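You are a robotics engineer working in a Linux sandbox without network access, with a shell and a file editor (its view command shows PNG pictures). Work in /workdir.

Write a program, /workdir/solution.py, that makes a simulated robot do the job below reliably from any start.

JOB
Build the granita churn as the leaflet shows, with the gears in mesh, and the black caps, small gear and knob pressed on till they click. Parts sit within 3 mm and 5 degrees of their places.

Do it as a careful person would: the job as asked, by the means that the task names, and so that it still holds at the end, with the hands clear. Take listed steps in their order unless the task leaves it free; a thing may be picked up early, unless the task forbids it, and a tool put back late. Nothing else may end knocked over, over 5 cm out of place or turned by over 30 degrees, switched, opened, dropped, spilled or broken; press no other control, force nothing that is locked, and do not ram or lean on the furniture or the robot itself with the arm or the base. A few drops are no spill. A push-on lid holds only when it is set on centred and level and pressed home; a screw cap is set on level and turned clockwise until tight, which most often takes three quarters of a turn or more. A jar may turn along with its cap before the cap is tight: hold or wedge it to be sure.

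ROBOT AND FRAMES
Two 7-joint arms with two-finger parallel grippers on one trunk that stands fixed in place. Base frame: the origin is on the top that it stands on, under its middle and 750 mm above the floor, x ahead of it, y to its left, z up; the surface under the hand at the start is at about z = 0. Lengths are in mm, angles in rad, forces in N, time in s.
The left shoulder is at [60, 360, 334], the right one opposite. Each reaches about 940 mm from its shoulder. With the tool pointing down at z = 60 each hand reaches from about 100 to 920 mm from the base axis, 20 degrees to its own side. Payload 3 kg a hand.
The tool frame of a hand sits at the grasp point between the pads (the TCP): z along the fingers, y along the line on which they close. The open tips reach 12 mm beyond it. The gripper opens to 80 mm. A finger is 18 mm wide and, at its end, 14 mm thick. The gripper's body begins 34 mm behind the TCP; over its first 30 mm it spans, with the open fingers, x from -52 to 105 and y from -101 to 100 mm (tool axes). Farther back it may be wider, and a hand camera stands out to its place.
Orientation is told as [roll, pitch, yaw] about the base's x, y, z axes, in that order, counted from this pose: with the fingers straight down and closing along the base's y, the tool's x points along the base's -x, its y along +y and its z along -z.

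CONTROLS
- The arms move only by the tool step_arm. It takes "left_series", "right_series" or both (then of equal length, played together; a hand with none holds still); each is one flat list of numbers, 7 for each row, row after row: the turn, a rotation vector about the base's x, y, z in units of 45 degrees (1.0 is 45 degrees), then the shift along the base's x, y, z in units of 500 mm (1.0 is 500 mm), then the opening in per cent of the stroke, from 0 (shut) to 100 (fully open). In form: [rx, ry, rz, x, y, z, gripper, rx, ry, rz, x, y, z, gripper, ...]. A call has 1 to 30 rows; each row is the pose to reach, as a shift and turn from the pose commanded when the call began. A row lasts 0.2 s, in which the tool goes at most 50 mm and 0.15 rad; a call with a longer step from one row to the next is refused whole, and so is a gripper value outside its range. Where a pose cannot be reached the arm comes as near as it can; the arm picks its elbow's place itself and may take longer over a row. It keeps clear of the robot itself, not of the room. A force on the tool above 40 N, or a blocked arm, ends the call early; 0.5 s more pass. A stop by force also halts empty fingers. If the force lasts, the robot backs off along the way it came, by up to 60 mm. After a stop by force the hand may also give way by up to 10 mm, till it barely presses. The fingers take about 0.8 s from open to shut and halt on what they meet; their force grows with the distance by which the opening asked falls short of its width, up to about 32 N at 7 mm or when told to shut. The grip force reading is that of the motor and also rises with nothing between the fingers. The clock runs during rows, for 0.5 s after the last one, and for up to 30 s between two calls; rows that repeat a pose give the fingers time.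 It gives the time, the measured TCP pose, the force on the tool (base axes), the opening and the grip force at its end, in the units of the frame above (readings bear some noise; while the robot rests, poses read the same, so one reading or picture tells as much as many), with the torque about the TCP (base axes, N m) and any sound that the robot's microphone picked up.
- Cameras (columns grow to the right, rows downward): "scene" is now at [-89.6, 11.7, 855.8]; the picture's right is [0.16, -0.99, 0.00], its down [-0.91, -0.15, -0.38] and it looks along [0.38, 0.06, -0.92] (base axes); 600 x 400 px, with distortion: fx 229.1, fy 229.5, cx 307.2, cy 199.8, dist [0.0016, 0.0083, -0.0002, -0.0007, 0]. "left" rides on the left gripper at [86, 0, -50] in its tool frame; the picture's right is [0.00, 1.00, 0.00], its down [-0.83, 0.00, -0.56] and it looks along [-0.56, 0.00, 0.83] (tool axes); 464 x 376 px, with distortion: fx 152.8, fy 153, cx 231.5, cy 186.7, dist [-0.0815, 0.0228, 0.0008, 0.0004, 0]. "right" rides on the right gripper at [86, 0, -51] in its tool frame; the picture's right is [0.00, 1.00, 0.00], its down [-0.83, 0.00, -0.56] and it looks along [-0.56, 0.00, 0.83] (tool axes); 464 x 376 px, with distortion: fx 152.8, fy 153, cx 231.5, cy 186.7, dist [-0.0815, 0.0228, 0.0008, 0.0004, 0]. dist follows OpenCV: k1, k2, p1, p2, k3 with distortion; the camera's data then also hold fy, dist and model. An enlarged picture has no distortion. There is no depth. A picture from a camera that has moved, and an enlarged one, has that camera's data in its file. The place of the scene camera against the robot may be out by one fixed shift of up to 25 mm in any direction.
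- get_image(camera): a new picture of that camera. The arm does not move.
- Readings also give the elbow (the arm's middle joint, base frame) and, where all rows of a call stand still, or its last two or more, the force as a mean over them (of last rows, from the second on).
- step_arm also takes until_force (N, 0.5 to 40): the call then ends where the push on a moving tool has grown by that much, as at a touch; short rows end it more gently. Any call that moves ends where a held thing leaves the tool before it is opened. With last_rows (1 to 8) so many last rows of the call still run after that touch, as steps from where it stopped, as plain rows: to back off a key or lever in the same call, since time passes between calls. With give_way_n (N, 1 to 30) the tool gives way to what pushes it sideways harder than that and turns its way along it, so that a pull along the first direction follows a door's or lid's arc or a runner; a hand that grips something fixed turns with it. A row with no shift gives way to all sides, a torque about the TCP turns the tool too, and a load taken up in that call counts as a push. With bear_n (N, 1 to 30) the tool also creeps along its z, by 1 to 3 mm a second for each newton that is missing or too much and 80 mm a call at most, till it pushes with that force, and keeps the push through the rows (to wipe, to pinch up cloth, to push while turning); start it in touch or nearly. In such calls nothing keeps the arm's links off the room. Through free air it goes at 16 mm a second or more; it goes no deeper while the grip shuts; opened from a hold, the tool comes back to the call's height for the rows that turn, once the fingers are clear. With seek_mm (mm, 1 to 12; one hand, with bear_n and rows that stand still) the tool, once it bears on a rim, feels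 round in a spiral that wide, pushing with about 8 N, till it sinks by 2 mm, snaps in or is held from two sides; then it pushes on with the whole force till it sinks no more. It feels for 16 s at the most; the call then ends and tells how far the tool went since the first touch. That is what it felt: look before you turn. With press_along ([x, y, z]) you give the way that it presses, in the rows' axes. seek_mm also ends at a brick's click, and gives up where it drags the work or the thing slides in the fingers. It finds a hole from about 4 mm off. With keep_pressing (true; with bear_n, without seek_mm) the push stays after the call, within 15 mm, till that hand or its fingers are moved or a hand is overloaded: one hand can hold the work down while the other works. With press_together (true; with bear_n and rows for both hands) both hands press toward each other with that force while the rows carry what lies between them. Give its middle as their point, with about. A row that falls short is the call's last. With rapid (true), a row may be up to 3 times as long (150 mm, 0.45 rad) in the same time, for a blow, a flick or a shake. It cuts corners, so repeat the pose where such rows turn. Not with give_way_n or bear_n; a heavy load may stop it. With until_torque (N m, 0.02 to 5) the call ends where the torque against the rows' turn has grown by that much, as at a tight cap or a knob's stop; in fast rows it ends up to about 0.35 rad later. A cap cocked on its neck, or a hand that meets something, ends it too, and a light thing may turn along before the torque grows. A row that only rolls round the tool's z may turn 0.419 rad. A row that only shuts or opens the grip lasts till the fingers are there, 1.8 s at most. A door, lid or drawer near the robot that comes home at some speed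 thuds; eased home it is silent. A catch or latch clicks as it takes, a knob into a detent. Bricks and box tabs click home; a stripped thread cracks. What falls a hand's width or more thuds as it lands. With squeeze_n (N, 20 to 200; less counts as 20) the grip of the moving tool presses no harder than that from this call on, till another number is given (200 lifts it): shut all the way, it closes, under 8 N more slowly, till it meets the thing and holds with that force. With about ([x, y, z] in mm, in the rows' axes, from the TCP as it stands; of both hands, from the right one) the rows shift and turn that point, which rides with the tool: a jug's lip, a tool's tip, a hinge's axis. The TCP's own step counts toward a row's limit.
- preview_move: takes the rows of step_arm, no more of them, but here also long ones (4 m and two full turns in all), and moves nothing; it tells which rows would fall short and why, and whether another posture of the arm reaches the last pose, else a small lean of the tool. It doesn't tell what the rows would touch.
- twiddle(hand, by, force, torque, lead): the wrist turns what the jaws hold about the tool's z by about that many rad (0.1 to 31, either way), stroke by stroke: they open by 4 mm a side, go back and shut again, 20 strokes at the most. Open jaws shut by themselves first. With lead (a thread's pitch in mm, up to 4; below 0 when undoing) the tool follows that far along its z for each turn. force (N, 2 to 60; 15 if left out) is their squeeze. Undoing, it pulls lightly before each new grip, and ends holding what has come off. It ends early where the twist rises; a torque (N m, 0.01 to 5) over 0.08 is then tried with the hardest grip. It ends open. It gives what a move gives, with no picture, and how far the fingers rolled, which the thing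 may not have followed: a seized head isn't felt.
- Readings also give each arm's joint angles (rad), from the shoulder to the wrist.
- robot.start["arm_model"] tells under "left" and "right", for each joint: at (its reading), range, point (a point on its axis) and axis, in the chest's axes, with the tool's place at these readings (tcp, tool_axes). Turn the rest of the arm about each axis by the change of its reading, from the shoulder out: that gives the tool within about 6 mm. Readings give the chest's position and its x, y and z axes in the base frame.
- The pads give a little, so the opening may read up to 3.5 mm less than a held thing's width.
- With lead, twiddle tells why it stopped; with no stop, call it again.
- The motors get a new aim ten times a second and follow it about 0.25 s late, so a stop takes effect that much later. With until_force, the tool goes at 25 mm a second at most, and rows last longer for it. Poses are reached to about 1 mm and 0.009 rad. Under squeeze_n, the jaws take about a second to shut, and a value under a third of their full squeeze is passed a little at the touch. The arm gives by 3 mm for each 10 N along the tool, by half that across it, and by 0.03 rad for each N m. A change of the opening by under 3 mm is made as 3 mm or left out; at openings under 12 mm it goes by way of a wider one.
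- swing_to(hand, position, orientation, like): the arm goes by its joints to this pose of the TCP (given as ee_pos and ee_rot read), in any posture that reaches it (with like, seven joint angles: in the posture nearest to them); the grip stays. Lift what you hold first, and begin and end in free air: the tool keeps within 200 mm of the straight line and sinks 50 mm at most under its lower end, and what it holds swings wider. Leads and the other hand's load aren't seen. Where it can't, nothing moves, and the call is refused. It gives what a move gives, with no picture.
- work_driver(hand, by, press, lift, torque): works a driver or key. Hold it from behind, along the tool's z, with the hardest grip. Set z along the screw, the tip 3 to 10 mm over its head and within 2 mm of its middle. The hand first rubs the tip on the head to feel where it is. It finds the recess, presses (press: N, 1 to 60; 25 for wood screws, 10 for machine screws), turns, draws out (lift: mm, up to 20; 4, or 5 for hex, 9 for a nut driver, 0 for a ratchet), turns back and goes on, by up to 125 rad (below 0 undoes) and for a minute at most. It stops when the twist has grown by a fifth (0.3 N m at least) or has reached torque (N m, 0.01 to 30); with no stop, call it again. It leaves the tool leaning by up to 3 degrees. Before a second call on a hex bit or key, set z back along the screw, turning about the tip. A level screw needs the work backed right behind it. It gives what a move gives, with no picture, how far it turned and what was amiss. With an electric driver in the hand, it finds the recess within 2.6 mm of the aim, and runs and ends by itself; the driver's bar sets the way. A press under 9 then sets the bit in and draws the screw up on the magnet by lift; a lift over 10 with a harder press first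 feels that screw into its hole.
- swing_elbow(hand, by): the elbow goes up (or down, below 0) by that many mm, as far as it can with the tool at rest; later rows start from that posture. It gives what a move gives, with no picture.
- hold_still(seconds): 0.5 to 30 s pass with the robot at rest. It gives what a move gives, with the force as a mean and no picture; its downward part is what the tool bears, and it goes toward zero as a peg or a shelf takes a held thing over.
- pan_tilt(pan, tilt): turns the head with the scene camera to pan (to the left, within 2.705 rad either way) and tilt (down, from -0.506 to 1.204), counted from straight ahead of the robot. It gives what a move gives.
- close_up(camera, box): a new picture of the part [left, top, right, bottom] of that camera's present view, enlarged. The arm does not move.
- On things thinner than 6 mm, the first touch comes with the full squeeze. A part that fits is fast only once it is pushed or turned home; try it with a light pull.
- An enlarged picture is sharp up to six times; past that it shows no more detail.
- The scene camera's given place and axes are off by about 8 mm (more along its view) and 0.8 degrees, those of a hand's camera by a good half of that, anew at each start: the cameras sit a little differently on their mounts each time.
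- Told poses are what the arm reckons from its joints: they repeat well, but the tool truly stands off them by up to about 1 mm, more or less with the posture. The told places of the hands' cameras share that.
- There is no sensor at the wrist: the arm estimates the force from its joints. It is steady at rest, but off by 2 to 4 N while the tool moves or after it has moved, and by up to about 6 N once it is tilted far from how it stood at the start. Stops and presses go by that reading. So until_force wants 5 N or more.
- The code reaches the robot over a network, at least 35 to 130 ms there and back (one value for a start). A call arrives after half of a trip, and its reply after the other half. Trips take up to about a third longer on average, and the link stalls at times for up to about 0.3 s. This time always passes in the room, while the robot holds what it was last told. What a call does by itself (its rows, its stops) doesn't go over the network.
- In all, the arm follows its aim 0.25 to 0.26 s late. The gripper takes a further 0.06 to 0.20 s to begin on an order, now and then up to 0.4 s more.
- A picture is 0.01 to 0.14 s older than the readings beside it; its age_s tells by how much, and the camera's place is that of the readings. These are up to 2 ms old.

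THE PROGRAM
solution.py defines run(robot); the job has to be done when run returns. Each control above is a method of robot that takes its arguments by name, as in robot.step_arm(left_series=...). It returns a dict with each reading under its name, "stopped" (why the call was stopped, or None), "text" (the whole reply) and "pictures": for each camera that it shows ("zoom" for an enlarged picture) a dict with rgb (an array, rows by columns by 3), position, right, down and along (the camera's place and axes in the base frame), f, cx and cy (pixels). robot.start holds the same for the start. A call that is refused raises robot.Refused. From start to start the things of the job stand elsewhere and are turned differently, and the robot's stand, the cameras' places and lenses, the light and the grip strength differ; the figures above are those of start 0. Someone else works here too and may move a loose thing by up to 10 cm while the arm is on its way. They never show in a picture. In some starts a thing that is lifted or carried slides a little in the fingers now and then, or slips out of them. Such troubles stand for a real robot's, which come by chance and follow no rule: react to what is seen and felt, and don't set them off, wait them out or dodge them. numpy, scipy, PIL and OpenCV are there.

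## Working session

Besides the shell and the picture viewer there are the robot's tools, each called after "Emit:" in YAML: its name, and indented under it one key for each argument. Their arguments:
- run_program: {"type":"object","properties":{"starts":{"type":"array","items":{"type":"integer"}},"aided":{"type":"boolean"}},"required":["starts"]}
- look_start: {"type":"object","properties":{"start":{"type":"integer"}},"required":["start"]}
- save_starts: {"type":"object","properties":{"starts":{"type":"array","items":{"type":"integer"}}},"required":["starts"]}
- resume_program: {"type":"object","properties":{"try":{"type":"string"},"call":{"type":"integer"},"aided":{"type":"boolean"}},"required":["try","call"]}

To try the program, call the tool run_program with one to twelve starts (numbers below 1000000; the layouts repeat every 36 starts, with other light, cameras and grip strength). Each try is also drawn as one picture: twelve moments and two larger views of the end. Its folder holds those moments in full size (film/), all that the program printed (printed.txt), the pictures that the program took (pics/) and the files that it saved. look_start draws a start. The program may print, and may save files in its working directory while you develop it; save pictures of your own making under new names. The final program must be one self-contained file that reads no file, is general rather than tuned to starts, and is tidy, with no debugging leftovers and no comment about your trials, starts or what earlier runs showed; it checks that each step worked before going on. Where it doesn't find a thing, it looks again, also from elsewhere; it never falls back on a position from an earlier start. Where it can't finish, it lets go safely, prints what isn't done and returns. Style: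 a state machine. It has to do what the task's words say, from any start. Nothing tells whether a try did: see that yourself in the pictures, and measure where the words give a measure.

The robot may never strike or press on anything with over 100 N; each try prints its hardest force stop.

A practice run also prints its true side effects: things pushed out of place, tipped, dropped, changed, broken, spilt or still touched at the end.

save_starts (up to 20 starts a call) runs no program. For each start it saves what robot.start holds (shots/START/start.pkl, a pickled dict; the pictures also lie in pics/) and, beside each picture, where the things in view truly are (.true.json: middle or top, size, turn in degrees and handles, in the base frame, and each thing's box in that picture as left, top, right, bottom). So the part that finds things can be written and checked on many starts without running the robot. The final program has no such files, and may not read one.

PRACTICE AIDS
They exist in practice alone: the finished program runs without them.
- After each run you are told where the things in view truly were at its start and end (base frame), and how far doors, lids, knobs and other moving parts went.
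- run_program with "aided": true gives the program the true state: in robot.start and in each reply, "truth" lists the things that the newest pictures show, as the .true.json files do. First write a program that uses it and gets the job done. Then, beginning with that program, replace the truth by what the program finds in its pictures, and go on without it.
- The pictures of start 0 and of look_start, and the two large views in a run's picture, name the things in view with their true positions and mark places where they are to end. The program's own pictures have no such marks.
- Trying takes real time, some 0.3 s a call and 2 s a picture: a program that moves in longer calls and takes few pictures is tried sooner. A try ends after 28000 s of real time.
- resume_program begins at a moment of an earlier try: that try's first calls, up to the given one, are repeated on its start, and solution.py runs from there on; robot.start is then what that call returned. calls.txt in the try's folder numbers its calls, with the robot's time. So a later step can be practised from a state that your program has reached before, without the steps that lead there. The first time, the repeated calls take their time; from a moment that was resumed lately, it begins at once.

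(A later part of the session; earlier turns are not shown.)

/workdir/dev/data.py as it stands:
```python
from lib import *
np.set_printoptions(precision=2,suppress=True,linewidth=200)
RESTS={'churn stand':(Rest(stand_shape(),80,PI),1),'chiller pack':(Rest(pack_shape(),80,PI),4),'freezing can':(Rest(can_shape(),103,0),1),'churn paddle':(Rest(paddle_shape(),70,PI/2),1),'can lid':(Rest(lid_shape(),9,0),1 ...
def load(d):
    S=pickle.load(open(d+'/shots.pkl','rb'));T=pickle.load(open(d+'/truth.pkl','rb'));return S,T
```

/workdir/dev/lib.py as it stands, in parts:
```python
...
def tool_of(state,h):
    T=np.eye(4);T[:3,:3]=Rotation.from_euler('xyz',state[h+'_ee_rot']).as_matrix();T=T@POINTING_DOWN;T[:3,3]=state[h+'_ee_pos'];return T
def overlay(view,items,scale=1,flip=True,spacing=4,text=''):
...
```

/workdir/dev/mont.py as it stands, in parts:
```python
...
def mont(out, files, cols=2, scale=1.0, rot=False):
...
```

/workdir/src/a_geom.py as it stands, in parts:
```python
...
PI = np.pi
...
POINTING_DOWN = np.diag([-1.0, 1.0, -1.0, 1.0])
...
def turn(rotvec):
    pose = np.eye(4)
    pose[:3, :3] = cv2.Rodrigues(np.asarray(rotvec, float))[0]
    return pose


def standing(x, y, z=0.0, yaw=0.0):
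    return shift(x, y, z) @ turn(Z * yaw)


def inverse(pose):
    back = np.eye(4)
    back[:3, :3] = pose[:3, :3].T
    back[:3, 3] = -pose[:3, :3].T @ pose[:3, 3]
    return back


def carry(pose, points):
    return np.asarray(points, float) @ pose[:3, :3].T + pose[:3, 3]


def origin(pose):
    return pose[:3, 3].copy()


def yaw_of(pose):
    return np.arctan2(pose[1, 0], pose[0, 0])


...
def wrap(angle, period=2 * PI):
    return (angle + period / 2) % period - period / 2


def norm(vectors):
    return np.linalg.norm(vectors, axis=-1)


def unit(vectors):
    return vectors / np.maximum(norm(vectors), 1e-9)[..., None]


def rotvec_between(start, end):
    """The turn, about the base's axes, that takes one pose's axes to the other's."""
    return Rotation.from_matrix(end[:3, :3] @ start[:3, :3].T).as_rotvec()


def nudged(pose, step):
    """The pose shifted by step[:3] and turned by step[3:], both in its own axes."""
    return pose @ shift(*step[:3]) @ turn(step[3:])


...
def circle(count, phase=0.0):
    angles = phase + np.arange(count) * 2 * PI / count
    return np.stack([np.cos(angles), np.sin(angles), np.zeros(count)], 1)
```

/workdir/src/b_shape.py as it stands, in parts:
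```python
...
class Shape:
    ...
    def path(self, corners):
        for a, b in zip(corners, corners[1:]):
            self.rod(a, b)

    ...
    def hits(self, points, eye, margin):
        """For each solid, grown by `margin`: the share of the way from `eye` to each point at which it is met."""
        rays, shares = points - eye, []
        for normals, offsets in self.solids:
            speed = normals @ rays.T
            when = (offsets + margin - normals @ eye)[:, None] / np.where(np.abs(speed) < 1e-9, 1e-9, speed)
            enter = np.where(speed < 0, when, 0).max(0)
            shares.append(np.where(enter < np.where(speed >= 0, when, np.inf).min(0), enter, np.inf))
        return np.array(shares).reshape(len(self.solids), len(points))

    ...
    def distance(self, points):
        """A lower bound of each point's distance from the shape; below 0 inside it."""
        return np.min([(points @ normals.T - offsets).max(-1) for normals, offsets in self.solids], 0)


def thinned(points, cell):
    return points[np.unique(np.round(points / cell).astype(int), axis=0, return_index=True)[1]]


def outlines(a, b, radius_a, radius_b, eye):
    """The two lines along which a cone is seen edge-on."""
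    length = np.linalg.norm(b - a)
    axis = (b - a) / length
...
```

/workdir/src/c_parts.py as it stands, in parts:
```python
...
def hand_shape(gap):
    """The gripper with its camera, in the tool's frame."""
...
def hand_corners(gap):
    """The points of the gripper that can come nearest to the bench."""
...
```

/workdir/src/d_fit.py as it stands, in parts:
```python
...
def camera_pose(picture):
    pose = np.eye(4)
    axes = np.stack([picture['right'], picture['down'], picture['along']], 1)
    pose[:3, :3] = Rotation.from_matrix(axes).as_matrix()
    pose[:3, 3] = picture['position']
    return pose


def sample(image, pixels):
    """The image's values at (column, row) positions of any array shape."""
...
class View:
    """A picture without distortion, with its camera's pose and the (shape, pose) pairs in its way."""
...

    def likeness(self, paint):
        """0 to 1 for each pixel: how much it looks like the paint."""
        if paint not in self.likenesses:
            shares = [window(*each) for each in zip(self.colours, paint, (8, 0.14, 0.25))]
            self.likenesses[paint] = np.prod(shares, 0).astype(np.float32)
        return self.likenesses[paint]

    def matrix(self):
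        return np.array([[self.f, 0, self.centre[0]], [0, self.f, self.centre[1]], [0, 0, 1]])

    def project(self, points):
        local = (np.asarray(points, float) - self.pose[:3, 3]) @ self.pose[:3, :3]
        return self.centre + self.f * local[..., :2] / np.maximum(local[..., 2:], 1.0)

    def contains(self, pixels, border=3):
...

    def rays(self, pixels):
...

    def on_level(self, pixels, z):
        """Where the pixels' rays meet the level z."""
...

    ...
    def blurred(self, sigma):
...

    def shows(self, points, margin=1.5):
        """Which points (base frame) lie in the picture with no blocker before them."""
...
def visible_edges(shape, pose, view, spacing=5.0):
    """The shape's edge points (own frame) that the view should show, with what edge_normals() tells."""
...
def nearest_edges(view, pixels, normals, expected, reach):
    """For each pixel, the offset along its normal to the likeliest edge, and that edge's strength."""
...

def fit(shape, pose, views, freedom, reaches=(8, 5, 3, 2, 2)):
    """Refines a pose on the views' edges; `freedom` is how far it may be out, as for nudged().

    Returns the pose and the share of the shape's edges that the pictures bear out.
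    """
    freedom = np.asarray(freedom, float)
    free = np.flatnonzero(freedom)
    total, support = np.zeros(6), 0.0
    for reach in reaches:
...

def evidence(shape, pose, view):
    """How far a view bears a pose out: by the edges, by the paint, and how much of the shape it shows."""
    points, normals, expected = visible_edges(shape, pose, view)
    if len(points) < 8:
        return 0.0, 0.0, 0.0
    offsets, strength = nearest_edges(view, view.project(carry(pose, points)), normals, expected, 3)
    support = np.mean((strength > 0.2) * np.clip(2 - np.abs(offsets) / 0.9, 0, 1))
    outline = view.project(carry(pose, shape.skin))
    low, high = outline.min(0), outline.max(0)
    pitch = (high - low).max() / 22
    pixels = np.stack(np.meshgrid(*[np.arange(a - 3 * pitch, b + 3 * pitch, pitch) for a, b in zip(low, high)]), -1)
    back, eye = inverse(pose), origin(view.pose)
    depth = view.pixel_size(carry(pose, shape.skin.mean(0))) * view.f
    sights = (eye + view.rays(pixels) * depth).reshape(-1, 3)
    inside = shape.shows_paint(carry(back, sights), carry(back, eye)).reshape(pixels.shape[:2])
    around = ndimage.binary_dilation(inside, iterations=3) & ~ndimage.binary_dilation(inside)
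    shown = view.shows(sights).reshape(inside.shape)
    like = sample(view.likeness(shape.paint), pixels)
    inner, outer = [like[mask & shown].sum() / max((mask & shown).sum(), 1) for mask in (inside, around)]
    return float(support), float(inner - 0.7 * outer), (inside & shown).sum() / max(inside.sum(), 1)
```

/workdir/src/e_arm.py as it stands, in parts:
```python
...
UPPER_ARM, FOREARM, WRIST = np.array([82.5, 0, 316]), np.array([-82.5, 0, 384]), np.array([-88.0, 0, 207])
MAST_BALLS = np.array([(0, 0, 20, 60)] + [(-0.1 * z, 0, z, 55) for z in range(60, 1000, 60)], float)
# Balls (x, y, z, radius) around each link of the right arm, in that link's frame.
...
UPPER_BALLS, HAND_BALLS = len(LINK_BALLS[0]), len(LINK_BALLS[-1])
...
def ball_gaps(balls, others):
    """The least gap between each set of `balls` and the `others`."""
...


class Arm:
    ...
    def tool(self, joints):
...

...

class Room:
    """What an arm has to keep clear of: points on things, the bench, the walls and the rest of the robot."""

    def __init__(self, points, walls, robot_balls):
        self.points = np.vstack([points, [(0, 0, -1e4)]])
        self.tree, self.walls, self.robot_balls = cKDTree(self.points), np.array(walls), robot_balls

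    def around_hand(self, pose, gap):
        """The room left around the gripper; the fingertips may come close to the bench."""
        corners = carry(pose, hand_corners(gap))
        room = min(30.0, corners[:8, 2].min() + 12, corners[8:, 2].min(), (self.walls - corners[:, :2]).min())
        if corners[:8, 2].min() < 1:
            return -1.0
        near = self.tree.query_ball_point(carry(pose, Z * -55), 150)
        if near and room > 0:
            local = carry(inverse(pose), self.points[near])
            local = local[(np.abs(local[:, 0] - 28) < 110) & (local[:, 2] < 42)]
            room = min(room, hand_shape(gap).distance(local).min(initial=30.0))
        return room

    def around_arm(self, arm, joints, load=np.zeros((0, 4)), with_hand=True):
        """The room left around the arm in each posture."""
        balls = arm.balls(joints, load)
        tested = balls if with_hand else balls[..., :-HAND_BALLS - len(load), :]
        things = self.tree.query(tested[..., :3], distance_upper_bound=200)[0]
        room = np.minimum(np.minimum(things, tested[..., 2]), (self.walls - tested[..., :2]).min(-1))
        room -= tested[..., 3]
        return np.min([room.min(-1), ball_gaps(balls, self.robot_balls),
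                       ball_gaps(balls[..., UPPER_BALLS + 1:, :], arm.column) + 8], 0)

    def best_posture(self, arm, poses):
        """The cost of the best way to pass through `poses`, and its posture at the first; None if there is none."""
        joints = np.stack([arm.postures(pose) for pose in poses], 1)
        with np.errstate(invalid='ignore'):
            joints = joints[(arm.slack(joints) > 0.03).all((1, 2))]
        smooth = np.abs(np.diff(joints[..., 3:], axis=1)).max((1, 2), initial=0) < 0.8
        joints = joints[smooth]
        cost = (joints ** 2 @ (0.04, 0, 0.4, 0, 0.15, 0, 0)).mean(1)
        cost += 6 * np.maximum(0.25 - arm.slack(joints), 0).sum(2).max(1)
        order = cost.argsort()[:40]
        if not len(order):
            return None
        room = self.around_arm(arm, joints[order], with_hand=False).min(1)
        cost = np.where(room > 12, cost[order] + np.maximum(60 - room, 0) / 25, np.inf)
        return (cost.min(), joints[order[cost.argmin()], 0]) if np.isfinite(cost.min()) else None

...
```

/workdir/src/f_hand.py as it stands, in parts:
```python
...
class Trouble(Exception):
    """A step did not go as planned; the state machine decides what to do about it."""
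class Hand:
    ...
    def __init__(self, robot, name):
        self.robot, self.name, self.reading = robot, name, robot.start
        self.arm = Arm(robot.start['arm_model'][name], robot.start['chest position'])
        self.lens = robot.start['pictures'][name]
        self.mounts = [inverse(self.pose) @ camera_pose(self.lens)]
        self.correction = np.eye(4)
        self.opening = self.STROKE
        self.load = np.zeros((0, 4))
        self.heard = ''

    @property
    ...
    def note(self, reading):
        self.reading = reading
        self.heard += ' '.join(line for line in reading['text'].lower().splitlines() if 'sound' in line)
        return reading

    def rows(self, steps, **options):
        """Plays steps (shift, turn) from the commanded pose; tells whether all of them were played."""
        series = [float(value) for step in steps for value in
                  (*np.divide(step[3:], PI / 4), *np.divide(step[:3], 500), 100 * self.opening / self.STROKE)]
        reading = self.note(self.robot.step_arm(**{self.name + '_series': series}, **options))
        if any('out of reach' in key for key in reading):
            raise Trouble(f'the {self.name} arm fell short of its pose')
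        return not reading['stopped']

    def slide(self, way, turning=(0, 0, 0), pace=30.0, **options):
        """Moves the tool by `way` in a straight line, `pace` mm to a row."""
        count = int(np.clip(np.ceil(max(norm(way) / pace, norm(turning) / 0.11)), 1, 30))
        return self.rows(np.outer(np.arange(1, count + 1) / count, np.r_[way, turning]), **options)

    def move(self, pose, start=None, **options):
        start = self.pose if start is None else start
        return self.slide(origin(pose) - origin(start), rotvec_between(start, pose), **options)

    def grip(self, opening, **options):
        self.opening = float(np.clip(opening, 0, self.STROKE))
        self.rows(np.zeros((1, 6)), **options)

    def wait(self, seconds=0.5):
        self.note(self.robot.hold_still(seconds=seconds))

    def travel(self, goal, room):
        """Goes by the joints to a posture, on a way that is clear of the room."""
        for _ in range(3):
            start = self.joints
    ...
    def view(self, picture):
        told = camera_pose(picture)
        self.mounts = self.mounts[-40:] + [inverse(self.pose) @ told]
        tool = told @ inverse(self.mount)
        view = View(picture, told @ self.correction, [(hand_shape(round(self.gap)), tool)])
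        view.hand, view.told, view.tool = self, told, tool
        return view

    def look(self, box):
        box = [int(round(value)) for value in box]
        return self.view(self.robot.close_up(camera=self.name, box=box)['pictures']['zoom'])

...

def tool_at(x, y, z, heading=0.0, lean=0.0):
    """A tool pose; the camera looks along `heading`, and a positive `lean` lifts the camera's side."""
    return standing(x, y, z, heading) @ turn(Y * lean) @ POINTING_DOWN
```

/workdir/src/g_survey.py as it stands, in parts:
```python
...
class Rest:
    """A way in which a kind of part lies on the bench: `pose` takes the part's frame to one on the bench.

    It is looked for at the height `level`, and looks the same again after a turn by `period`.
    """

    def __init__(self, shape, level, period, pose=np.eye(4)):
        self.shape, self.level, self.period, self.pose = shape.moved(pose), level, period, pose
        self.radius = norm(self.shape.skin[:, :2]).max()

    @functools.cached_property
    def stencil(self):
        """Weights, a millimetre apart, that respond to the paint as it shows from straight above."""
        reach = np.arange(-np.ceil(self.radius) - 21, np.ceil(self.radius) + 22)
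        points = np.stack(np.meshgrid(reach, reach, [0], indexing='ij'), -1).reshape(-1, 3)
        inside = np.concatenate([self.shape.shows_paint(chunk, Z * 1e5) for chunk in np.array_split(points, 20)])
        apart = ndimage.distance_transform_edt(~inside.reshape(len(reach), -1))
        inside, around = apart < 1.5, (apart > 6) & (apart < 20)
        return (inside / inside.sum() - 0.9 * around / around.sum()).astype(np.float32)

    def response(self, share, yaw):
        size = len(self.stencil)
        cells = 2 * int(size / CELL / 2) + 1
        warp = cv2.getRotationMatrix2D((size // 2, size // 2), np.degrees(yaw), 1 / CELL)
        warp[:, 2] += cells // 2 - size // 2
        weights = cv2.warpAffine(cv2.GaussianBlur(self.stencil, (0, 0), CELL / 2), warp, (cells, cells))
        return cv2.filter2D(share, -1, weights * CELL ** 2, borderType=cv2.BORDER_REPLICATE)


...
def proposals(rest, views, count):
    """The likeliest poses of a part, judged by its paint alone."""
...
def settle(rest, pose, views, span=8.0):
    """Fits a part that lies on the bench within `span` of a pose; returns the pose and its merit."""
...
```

```bash
cd /workdir && python3 - <<'E'
s=open('src/d_fit.py').read()
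old=s[s.index("def fit("):s.index("def evidence")]
new='''def pixel_slopes(view, pose, points, normals):
    """How far each edge point moves along its normal for a small nudge of the shape, and of the camera."""
    to_camera = inverse(view.pose) @ pose
    local = carry(to_camera, points)
    pull = view.f / local[:, 2:] * np.c_[normals, -(normals * local[:, :2]).sum(1) / local[:, 2]]
    own = pull @ to_camera[:3, :3]
    return np.hstack([own, np.cross(points, own), -pull, -np.cross(local, pull)])


def fit(shape, pose, views, freedom, reaches=(8, 5, 3, 2, 2), camera_freedom=np.zeros(6)):
    """Refines a pose on the views' edges; `freedom` is how far it may be out, as for nudged().

    With `camera_freedom` the views' own poses are refined too, all by the same nudge.
    Returns the pose and the share of the shape's edges that the pictures bear out.
    """
    freedom = np.r_[freedom, camera_freedom].astype(float)
    free = np.flatnonzero(freedom)
    total, support = np.zeros(12), 0.0
    for reach in reaches:
        rows, misses, weights = [], [], []
        for view in views:
            points, normals, expected = visible_edges(shape, pose, view)
            if len(points):
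                offsets, strength = nearest_edges(view, view.project(carry(pose, points)), normals, expected, reach)
                rows.append(pixel_slopes(view, pose, points, normals)[:, free])
                misses.append(offsets)
                weights.append(strength)
        if sum(map(len, misses)) < 12:
            return pose, 0.0
        rows, misses, weights = np.vstack(rows), np.concatenate(misses), np.concatenate(weights)
        prior = 4.0 / freedom[free] ** 2
        step = np.zeros(len(free))
        for width in reach * np.array([0.6, 0.4, 0.3, 0.25, 0.25]):
            trust = weights / (1 + ((misses - rows @ step) / width) ** 2) ** 2
            step = np.linalg.solve(rows.T * trust @ rows + np.diag(prior),
                                   rows.T * trust @ misses - prior * total[free])
        support = np.mean((weights > 0.2) & (np.abs(misses - rows @ step) < 1.2))
        change = np.zeros(12)
        change[free] = step
        pose, total = nudged(pose, change[:6]), total + change
        for view in views:
            view.pose = nudged(view.pose, change[6:])
    return pose, float(support)


'''
s=s.replace(old,new);open('src/d_fit.py','w').write(s)
E
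cat > /tmp/e.py <<'E'
import sys,time;sys.path.insert(0,'dev')
from data import *
ims=[]
for d in sys.argv[1:]:
    S,T=load(d);V=[View(s,camera_pose(s)) for s in S if s['tag']=='survey']
    rest=RESTS['churn stand'][0];q,m=settle(rest,proposals(rest,V,1)[0],V)
    tr=[t for t in T if t['name']=='churn stand'][0];print(d,tr['centre'],tr['yaw'])
    for h in('right','left'):
      for trial in range(3):
        W=[]
        for s in S:
            if s['tag']=='stand' and s['cam']==h:
                v=View(s,camera_pose(s),[(hand_shape(80),tool_of(s['state'],h))]);v.told=v.pose;W.append(v)
        if not W: continue
        t0=time.time();q0=nudged(q,np.random.randn(6)*[3,3,0,0,0,.02]*(trial>0))
        p,sup=fit(rest.shape,q0,W,(8,8,1,0,0,.05),(20,14,10,7,5,3,2,2),(8,8,8,.02,.02,.02))
        c=inverse(W[0].told)@W[0].pose
        print(h,len(W),origin(p),np.degrees(yaw_of(p)).round(2),round(sup,2),origin(c),np.degrees(rotvec_between(np.eye(4),c)),round(time.time()-t0,1),[round(evidence(rest.shape,p,v)[0],2) for v in W])
      ims+=[overlay(v,[(rest.shape,p)]) for v in W[:2]]
mont('/tmp/a.png',ims[:8],4,1)
E
python3 /tmp/e.py runs/007_start{0,2,6,10}
```

```text
runs/007_start0 [391.0, 16.0, 82.0] -91.0
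right 5 [388.92  18.89   0.  ] 89.07 0.0 [0. 0. 0.] [0. 0. 0.] 0.0 [0.0, 0.0, 0.0, 0.0, 0.0]
right 5 [387.56  14.14   0.  ] 87.96 0.0 [0. 0. 0.] [0. 0. 0.] 0.0 [0.0, 0.0, 0.0, 0.0, 0.0]
right 5 [391.47  19.19   0.  ] 89.3 0.0 [0. 0. 0.] [0. 0. 0.] 0.0 [0.0, 0.0, 0.0, 0.0, 0.0]
left 5 [388.92  18.89   0.  ] 89.07 0.0 [0. 0. 0.] [0. 0. 0.] 0.0 [0.0, 0.0, 0.0, 0.0, 0.0]
left 5 [392.47  15.19   0.  ] 89.18 0.0 [0. 0. 0.] [0. 0. 0.] 0.0 [0.0, 0.0, 0.0, 0.0, 0.0]
left 5 [390.69  19.02   0.  ] 89.56 0.0 [0. 0. 0.] [0. 0. 0.] 0.0 [0.0, 0.0, 0.0, 0.0, 0.0]
runs/007_start2 [355.0, -149.0, 82.0] -89.0
right 4 [ 355.68 -150.86    0.  ] 90.78 0.0 [0. 0. 0.] [0. 0. 0.] 0.0 [0.0, 0.0, 0.0, 0.0]
right 4 [ 350.19 -150.77    0.  ] 91.83 0.0 [0. 0. 0.] [0. 0. 0.] 0.0 [0.0, 0.0, 0.0, 0.0]
right 4 [ 350.34 -152.43    0.  ] 91.19 0.0 [0. 0. 0.] [0. 0. 0.] 0.0 [0.0, 0.0, 0.0, 0.0]
left 4 [ 355.68 -150.86    0.  ] 90.78 0.0 [0. 0. 0.] [0. 0. 0.] 0.0 [0.0, 0.0, 0.0, 0.0]
left 4 [ 354.98 -156.92    0.  ] 89.9 0.0 [0. 0. 0.] [0. 0. 0.] 0.0 [0.0, 0.0, 0.0, 0.0]
left 4 [ 357.27 -146.63    0.  ] 90.62 0.0 [0. 0. 0.] [0. 0. 0.] 0.0 [0.0, 0.0, 0.0, 0.0]
runs/007_start6 [369.0, -380.0, 82.0] -90.0
right 4 [ 371.55 -379.1     0.  ] 89.9 0.0 [0. 0. 0.] [0. 0. 0.] 0.0 [0.0, 0.0, 0.0, 0.0]
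right 4 [ 371.56 -381.23    0.  ] 89.04 0.0 [0. 0. 0.] [0. 0. 0.] 0.0 [0.0, 0.0, 0.0, 0.0]
right 4 [ 369.38 -377.9     0.  ] 90.51 0.0 [0. 0. 0.] [0. 0. 0.] 0.0 [0.0, 0.0, 0.0, 0.0]
left 2 [ 371.55 -379.1     0.  ] 89.9 0.0 [0. 0. 0.] [0. 0. 0.] 0.0 [0.0, 0.0]
left 2 [ 372.41 -380.81    0.  ] 88.84 0.0 [0. 0. 0.] [0. 0. 0.] 0.0 [0.0, 0.0]
left 2 [ 378.12 -379.08    0.  ] 88.18 0.0 [0. 0. 0.] [0. 0. 0.] 0.0 [0.0, 0.0]
runs/007_start10 [354.0, -471.0, 82.0] -177.0
right 4 [ 351.73 -478.67    0.  ] 2.76 0.0 [0. 0. 0.] [0. 0. 0.] 0.0 [0.0, 0.0, 0.0, 0.0]
right 4 [ 350.28 -479.49    0.  ] 2.79 0.0 [0. 0. 0.] [0. 0. 0.] 0.0 [0.0, 0.0, 0.0, 0.0]
right 4 [ 352.81 -480.12    0.  ] 2.81 0.0 [0. 0. 0.] [0. 0. 0.] 0.0 [0.0, 0.0, 0.0, 0.0]
```

```bash
cd /workdir && python3 - <<'E'
s=open('src/b_shape.py').read()
s=s.replace('''            shares.append(np.where(enter < np.where(speed >= 0, when, np.inf).min(0), enter, np.inf))''','''            leave = np.where(speed >= 0, when, np.inf).min(0)
            shares.append(np.where((0 < enter) & (enter < leave), enter, np.inf))''')
open('src/b_shape.py','w').write(s)
E
python3 /tmp/e.py runs/007_start{0,2,6,10}
```

```text
runs/007_start0 [391.0, 16.0, 82.0] -91.0
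right 5 [392.07  16.05  -0.3 ] 89.2 0.96 [-0.42  0.39 -5.88] [0.23 0.16 0.34] 0.4 [0.96, 0.93, 0.98, 0.97, 0.98]
right 5 [392.07  16.04  -0.3 ] 89.2 0.96 [-0.43  0.38 -5.88] [0.23 0.16 0.33] 0.3 [0.96, 0.94, 0.98, 0.96, 0.98]
right 5 [388.86  19.88  -0.34] 88.55 0.42 [-5.47 -0.19  3.84] [0.78 0.59 1.91] 0.3 [0.41, 0.48, 0.39, 0.39, 0.51]
left 5 [391.56  16.12   0.56] 88.66 0.95 [-2.17  0.72  3.65] [-0.08 -0.41  0.4 ] 0.3 [0.96, 0.91, 0.97, 0.97, 0.98]
left 5 [391.56  16.12   0.57] 88.67 0.95 [-2.19  0.72  3.65] [-0.08 -0.4   0.39] 0.3 [0.96, 0.91, 0.97, 0.97, 0.98]
left 5 [391.56  16.12   0.58] 88.65 0.95 [-2.15  0.71  3.65] [-0.08 -0.41  0.4 ] 0.3 [0.96, 0.91, 0.97, 0.97, 0.98]
runs/007_start2 [355.0, -149.0, 82.0] -89.0
right 4 [ 356.31 -149.07    0.36] 91.17 0.96 [ 0.82 -0.25  0.11] [-0.07  0.26 -0.32] 0.3 [0.96, 0.94, 0.98, 0.98]
right 4 [ 356.31 -149.08    0.37] 91.17 0.96 [ 0.81 -0.24  0.1 ] [-0.07  0.26 -0.32] 0.3 [0.96, 0.94, 0.98, 0.98]
right 4 [ 356.31 -149.07    0.37] 91.17 0.96 [ 0.81 -0.25  0.1 ] [-0.07  0.26 -0.33] 0.3 [0.96, 0.94, 0.97, 0.98]
left 4 [ 356.09 -148.48    0.82] 91.72 0.96 [-1.03  3.27  6.36] [-0.06  0.53 -0.36] 0.3 [0.95, 0.96, 0.98, 0.96]
left 4 [ 356.1  -148.48    0.79] 91.74 0.96 [-1.12  3.23  6.38] [-0.06  0.56 -0.38] 0.3 [0.95, 0.95, 0.98, 0.95]
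left 4 [ 356.09 -148.47    0.79] 91.73 0.96 [-1.08  3.24  6.38] [-0.06  0.54 -0.37] 0.3 [0.95, 0.96, 0.98, 0.96]
runs/007_start6 [369.0, -380.0, 82.0] -90.0
right 4 [ 369.79 -380.89   -0.39] 90.07 0.93 [-0.17 -1.65 -1.13] [-0.07 -0.16 -0.26] 0.2 [0.94, 0.93, 0.95, 0.93]
right 4 [ 369.79 -380.9    -0.35] 90.08 0.93 [-0.2  -1.65 -1.19] [-0.07 -0.15 -0.26] 0.2 [0.93, 0.93, 0.95, 0.93]
right 4 [ 369.78 -380.9    -0.32] 90.03 0.93 [-0.11 -1.61 -1.23] [-0.07 -0.19 -0.23] 0.3 [0.93, 0.93, 0.95, 0.93]
left 2 [ 370.09 -380.16   -0.  ] 90.25 0.92 [1.46 1.52 1.15] [-0.02 -0.04 -0.01] 0.1 [0.96, 0.91]
left 2 [ 370.08 -380.16   -0.01] 90.27 0.92 [1.41 1.56 1.16] [-0.01 -0.02 -0.03] 0.1 [0.96, 0.91]
left 2 [ 370.09 -380.16   -0.01] 90.28 0.93 [1.42 1.54 1.16] [-0.01 -0.02 -0.03] 0.1 [0.96, 0.91]
runs/007_start10 [354.0, -471.0, 82.0] -177.0
right 4 [ 353.48 -471.14    0.21] 2.38 0.96 [ 5.38 -2.41  6.  ] [-0.27  0.18  0.31] 0.3 [0.96, 0.98, 0.94, 0.98]
right 4 [ 356.63 -474.02   -0.11] 1.27 0.5 [ 2.11 -2.44  6.35] [-0.25 -0.33  1.24] 0.3 [0.2, 0.49, 0.94, 0.44]
right 4 [ 353.48 -471.14    0.22] 2.37 0.96 [ 5.4  -2.4   5.99] [-0.27  0.17  0.31] 0.2 [0.96, 0.97, 0.95, 0.97]
```

View /tmp/a.png

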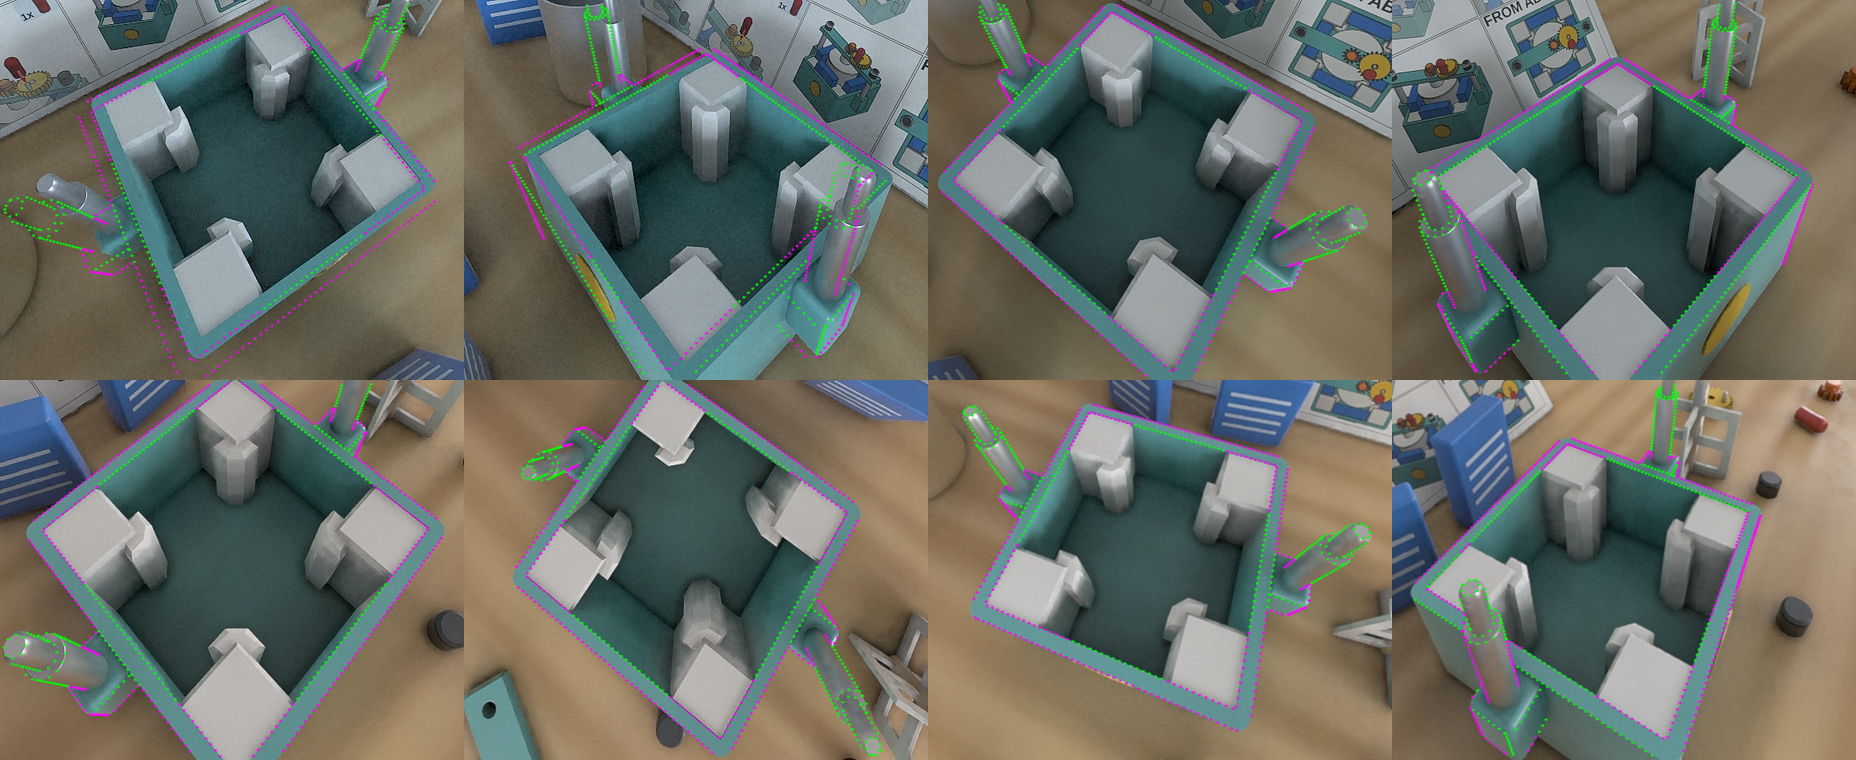

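```bash
cd /workdir && cat >> src/g_survey.py <<'E'


# ---------------------------------------------------------------- mapping everything else

def level_warp(view, z):
    """The homography from (x, y) at the height z to the view's pixels."""
    back = inverse(view.pose)
    return view.matrix() @ np.c_[back[:3, :2], back[:3, 2] * z + back[:3, 3]]


def raised_points(view, others):
    """Points that stand off the bench, found by sweeping a level upward till the views agree."""
    def plain(each):
        tones = each.blurred(0.6) - (each.wood[0], 0, 0)
        return np.where(each.open[..., None], tones, 9).astype(np.float32)

    levels, size = np.arange(0, 300, 3.0), tuple(view.size)
    own, theirs = plain(view), [plain(other) for other in others]
    slopes = [cv2.blur(np.abs(cv2.Sobel(view.blurred(0.8), -1, *way)).sum(2), (5, 5)) for way in ((1, 0), (0, 1))]
    rows, columns = np.nonzero((np.minimum(*slopes) > 0.12) & (view.likeness(WOOD) < 0.5)
                               & ndimage.binary_erosion(view.open, iterations=3))
    costs = []
    for z in levels:
        back, each = np.linalg.inv(level_warp(view, z)), []
        for other, tones in zip(others, theirs):
            warped = cv2.warpPerspective(tones, level_warp(other, z) @ back, size,
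                                         flags=cv2.INTER_LINEAR | cv2.WARP_INVERSE_MAP, borderValue=(9, 9, 9))
            change = np.minimum(cv2.transform(cv2.absdiff(warped, own), np.ones((1, 3))), 0.5)
            each.append(cv2.blur(change, (7, 7))[rows, columns])
        costs.append(np.sort(each, 0)[:2].mean(0))
    costs = np.array(costs)
    height, least = levels[costs.argmin(0)], costs.min(0)
    rival = np.where(np.abs(levels[:, None] - height) > 15, costs, 1).min(0)
    sure = (least < 0.2) & (least < 0.75 * rival) & (height > 10) & (height < levels[-1])
    return view.on_level(np.c_[columns, rows][sure], height[sure, None])


def obstacle_points(views):
    """Points on whatever stands on the bench; each is borne out by two views."""
    clouds = []
    for view in views:
        others = sorted(views, key=lambda other: norm(origin(other.pose) - origin(view.pose)))[1:5]
        clouds.append(thinned(raised_points(view, others), 5.0))
    points = np.vstack(clouds)
    votes = sum(cKDTree(cloud).query_ball_point(points, 10.0, return_length=True) >= 3 for cloud in clouds if len(cloud))
    return thinned(points[votes >= 2], 6.0)
E
python3 - <<'E'
s=open('/workdir/src/d_fit.py').read()
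s=s.replace('''    def likeness(self, paint):''','''    @functools.cached_property
    def open(self):
        """Which pixels show the room, and not a blocker or the picture's blank rim."""
        pixels = np.stack(np.meshgrid(*[np.arange(1.5, extent, 4) for extent in self.size]), -1)
        shown = self.shows(origin(self.pose) + 200 * self.rays(pixels.reshape(-1, 2)), 4.0).reshape(pixels.shape[:2])
        shown = np.kron(shown, np.ones((4, 4), bool))[:self.size[1], :self.size[0]]
        return shown & ndimage.binary_erosion(self.rgb.any(2), iterations=2)

    def likeness(self, paint):''')
open('/workdir/src/d_fit.py','w').write(s)
E
cat >> dev/data.py <<'E'
def calibrated(d):
    S,T=load(d);V=[View(s,camera_pose(s)) for s in S if s['tag']=='survey']
    rest=RESTS['churn stand'][0];q,m=settle(rest,proposals(rest,V,1)[0],V);C={}
    for h in('right','left'):
        W=[]
        for s in S:
            if s['tag']=='stand' and s['cam']==h:
                v=View(s,camera_pose(s),[(hand_shape(80),tool_of(s['state'],h))]);v.told=v.pose;W.append(v)
        C[h]=np.eye(4)
        if W:
            p,sup=fit(rest.shape,q,W,(8,8,1,0,0,.05),(20,14,10,7,5,3,2,2),(8,8,8,.02,.02,.02));C[h]=inverse(W[0].told)@W[0].pose
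    out={}
    for s in S:
        if s['tag'] in('survey','wide'):
            v=View(s,camera_pose(s)@C[s['cam']],[(hand_shape(80),tool_of(s['state'],s['cam']))]);v.colours;out.setdefault(s['tag'],[]).append(v)
    return out,T,p
def cloud_pic(P):
    I=np.zeros((420,900,3),np.uint8);P=P[P[:,2].argsort()]
    col=cv2.applyColorMap(np.clip(P[:,2]/280*255,0,255).astype(np.uint8)[:,None],cv2.COLORMAP_JET)[:,0]
    for p,c in zip(P,col): cv2.circle(I,(int((700-p[1])/2),int((780-p[0])/2)),1,c.tolist(),-1)
    return I
E
cat > /tmp/f.py <<'E'
import sys,time;sys.path.insert(0,'dev')
from data import *
ims=[]
for d in sys.argv[1:]:
    V,T,p=calibrated(d);t0=time.time();P=obstacle_points(V['wide']);print(len(P),time.time()-t0);ims.append(cloud_pic(P))
mont('/tmp/a.png',ims,2,1)
E
python3 /tmp/f.py runs/007_start{0,2,6,10}
```

```text
23140 14.960911512374878
26516 15.203262567520142
24268 15.138192892074585
20387 13.630540132522583
```

View /tmp/a.png

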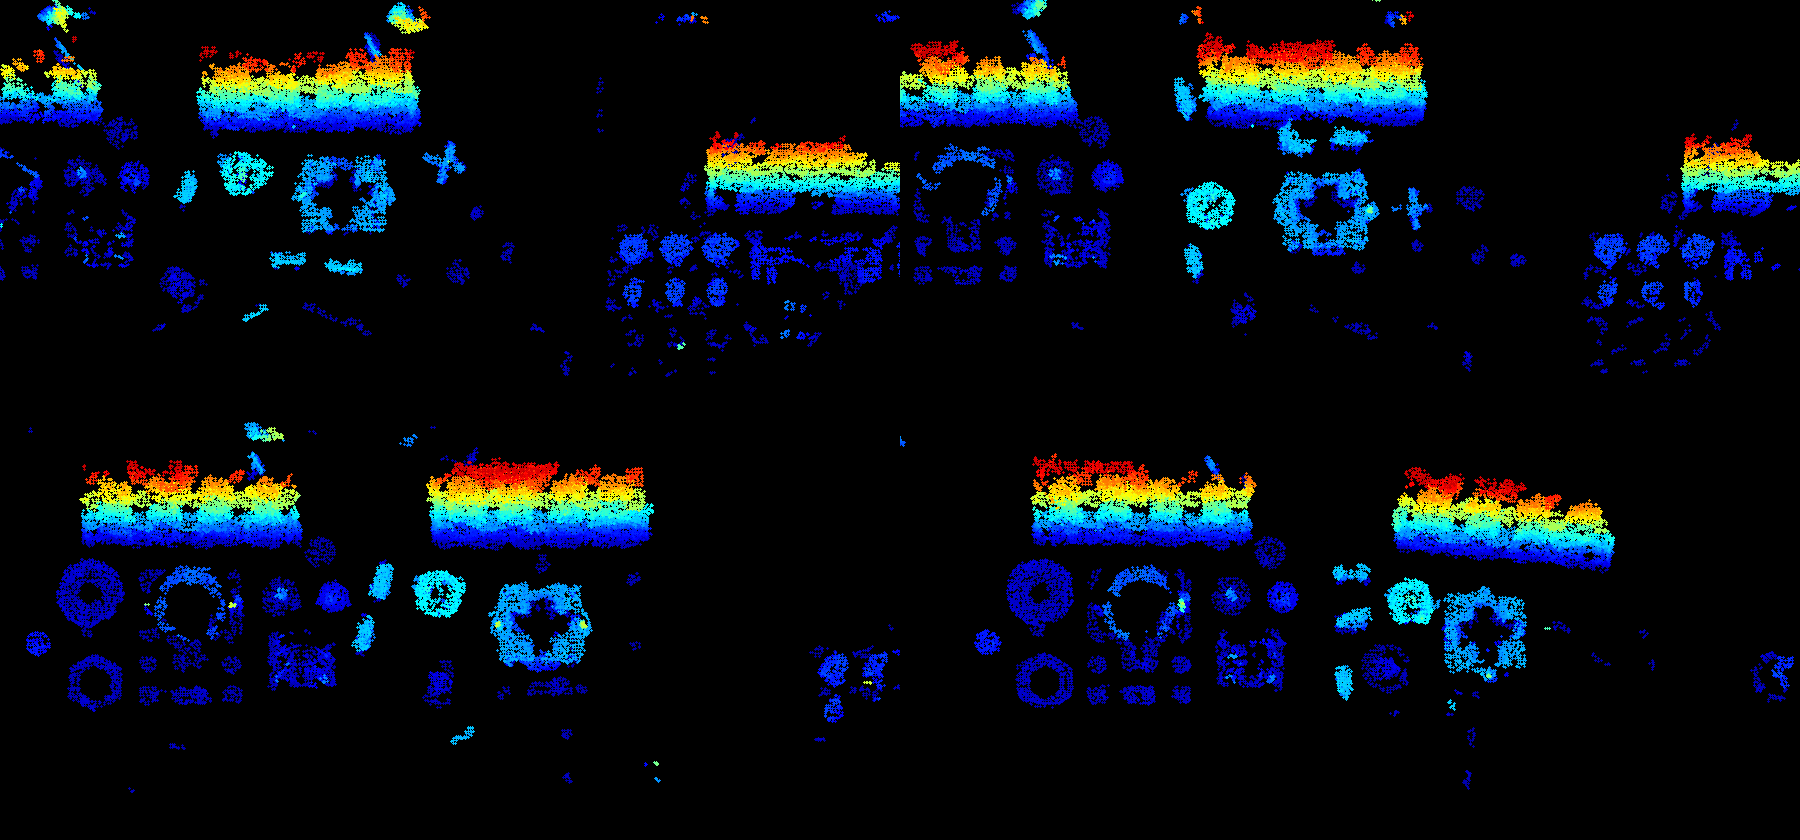

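```bash
cd /workdir
python3 - <<'E'
s=open('src/e_arm.py').read()
s=s.replace('''MAST_BALLS = np.array([(0, 0, 20, 60)] + [(-0.1 * z, 0, z, 55) for z in range(60, 1000, 60)], float)''',
'''MAST_BALLS = np.array([(21 - 0.2 * z, 0, z, 22) for z in range(120, 800, 30)] + [(-110, 0, 850, 80)], float)''')
old=s[s.index("class Room:"):s.index("    def best_posture")]
new='''class Room:
    """What an arm has to keep clear of: small balls on things, the bench, the walls and the rest of the robot."""

    def __init__(self, things, walls, robot_balls):
        self.things, self.walls, self.robot_balls = things, np.array(walls), robot_balls
        self.tree = cKDTree(things[:, :3])

    def around_hand(self, pose, gap):
        """The room left around the gripper; the fingertips may come close to the bench."""
        corners = carry(pose, hand_corners(round(gap)))
        if corners[:8, 2].min() < 0.8:
            return -1.0
        room = min(30.0, corners[8:, 2].min(), (self.walls - corners[:, :2]).min())
        near = self.things[self.tree.query_ball_point(carry(pose, Z * -55), 150)]
        local = carry(inverse(pose), near[:, :3])
        close = (np.abs(local[:, 0] - 28) < 115) & (local[:, 2] < 42)
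        return (hand_shape(round(gap)).distance(local[close]) - near[close, 3]).min(initial=room)

    def around_points(self, points):
        apart, index = self.tree.query(points, distance_upper_bound=200)
        return apart - self.things[np.minimum(index, len(self.things) - 1), 3]

    def around_arm(self, arm, joints, load=np.zeros((0, 4)), with_hand=True):
        """The room left around the arm in each posture."""
        balls = arm.balls(joints, load)
        tested = balls if with_hand else balls[..., :-HAND_BALLS - len(load), :]
        room = np.min([self.around_points(tested[..., :3]), tested[..., 2], (self.walls - tested[..., :2]).min(-1)], 0)
        return np.min([(room - tested[..., 3]).min(-1), ball_gaps(balls, self.robot_balls),
                       ball_gaps(balls[..., UPPER_BALLS + 1:, :], arm.column) + 8], 0)

'''
s=s.replace(old,new)
open('src/e_arm.py','w').write(s)

s=open('src/b_shape.py').read()
s=s.replace('''def thinned(points, cell):
    return points[np.unique(np.round(points / cell).astype(int), axis=0, return_index=True)[1]]
''','''def thinned(points, cell):
    return points[np.unique(np.round(points / cell).astype(int), axis=0, return_index=True)[1]]


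def as_balls(points, radius):
    return np.c_[points, np.full(len(points), radius)]
''')
open('src/b_shape.py','w').write(s)

s=open('src/f_hand.py').read()
old=s[s.index("def tool_at"):]
s=s.replace("\n\n"+old,"")
s=s.replace('''        self.heard = ''
''','''        self.clicks, self.wood = 0, None
''')
s=s.replace('''        self.heard += ' '.join(line for line in reading['text'].lower().splitlines() if 'sound' in line)
''','''        self.clicks += 'click' in reading['text'].lower()
''')
s=s.replace('''    def rows(self, steps, **options):
        """Plays steps (shift, turn) from the commanded pose; tells whether all of them were played."""
        series = [float(value) for step in steps for value in
                  (*np.divide(step[3:], PI / 4), *np.divide(step[:3], 500), 100 * self.opening / self.STROKE)]
        reading = self.note(self.robot.step_arm(**{self.name + '_series': series}, **options))
''','''    def series(self, steps):
        return {self.name + '_series': [float(value) for step in steps for value in (
            *np.divide(step[3:], PI / 4), *np.divide(step[:3], 500), 100 * self.opening / self.STROKE)]}

    def can_follow(self, poses):
        """Whether the robot itself finds the way through these poses in reach."""
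        steps = [np.r_[origin(pose) - origin(self.pose), rotvec_between(self.pose, pose)] for pose in poses]
        return 'every row is in reach' in self.robot.preview_move(**self.series(steps))['text']

    def rows(self, steps, **options):
        """Plays steps (shift, turn) from the commanded pose; tells whether all of them were played."""
        reading = self.note(self.robot.step_arm(**self.series(steps), **options))
''')
old=s[s.index("    def slide("):s.index("    def grip(")]
new='''    def slide(self, way, turning=(0, 0, 0), pace=30.0, **options):
        """Moves the tool by `way` in a straight line, `pace` mm to a row; tells whether nothing stopped it."""
        count = max(1, int(np.ceil(max(norm(way) / pace, norm(turning) / 0.11))))
        step = np.r_[way, turning] / count
        return all(self.rows(np.outer(np.arange(1, min(30, count - done) + 1), step), **options)
                   for done in range(0, count, 30))

    def move(self, pose, **options):
        if not self.slide(origin(pose) - origin(self.pose), rotvec_between(self.pose, pose), **options):
            raise Trouble(f'the {self.name} hand was stopped on its way')

    def align(self, pose, reach=40.0, **options):
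        """Moves to a pose and takes up what the arm lags, for points within `reach` of the tool."""
        for _ in range(4):
            self.move(pose, **options)
            if norm(origin(pose) - origin(self.pose)) + reach * norm(rotvec_between(self.pose, pose)) < 0.4:
                break

'''
s=s.replace(old,new)
s=s.replace('''        view = View(picture, told @ self.correction, [(hand_shape(round(self.gap)), tool)])
''','''        view = View(picture, told @ self.correction, [(hand_shape(round(self.gap)), tool)], self.wood)
''')
s=s.replace('''    def look(self, box):
        box =''','''    def look_wide(self):
        return self.view(self.robot.get_image(camera=self.name)['pictures'][self.name])

    def look(self, box):
        box =''')
open('src/f_hand.py','w').write(s)

s=open('src/a_geom.py').read()
s=s.replace('''def origin(pose):''','''def tool_at(x, y, z, heading=0.0, lean=0.0):
    """A tool pose; the camera looks along `heading`, and a positive `lean` lifts the camera's side."""
    return standing(x, y, z, heading) @ turn(Y * lean) @ POINTING_DOWN


def origin(pose):''')
open('src/a_geom.py','w').write(s)
E
python3 - <<'E'
import sys;sys.path.insert(0,'/workdir/dev')
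from data import *
# badge position
ims=[]
for n in (0,2,6):
    V,T,p=calibrated(f'/workdir/runs/007_start{n}')
    tr=[t for t in T if t['name']=='churn stand'][0]
    if abs(wrap(yaw_of(p)-np.radians(tr['yaw'])))>1: p=p@turn(Z*PI)
    for v in V['survey']:
        c=carry(p,(0,-74,42));cs=unit(origin(v.pose)-c)@(-p[:3,1])
        if cs>0.25 and v.contains(v.project(c),30):
            g=np.stack(np.meshgrid(np.arange(-70,70.),[-74],np.arange(0,85.),indexing='ij'),-1).reshape(-1,3)
            l=sample(v.likeness(YELLOW),v.project(carry(p,g)));m=l>0.5
            if m.sum(): print(n,round(cs,2),g[m].mean(0),np.sqrt(m.sum()/PI).round(1))
E
```

```text
0 0.32 [ -1.44 -74.    43.14] 17.4
0 0.37 [  0.95 -74.    44.63] 17.6
0 0.35 [  5.05 -74.    40.32] 17.6
2 0.27 [ -1.18 -74.    44.93] 17.0
2 0.3 [  0.99 -74.    44.46] 17.5
2 0.27 [  2.25 -74.    42.78] 17.0
6 0.28 [ -3.42 -74.    41.5 ] 15.7
6 0.33 [ -0.17 -74.    43.07] 16.0
6 0.31 [  1.94 -74.    43.43] 15.9
```

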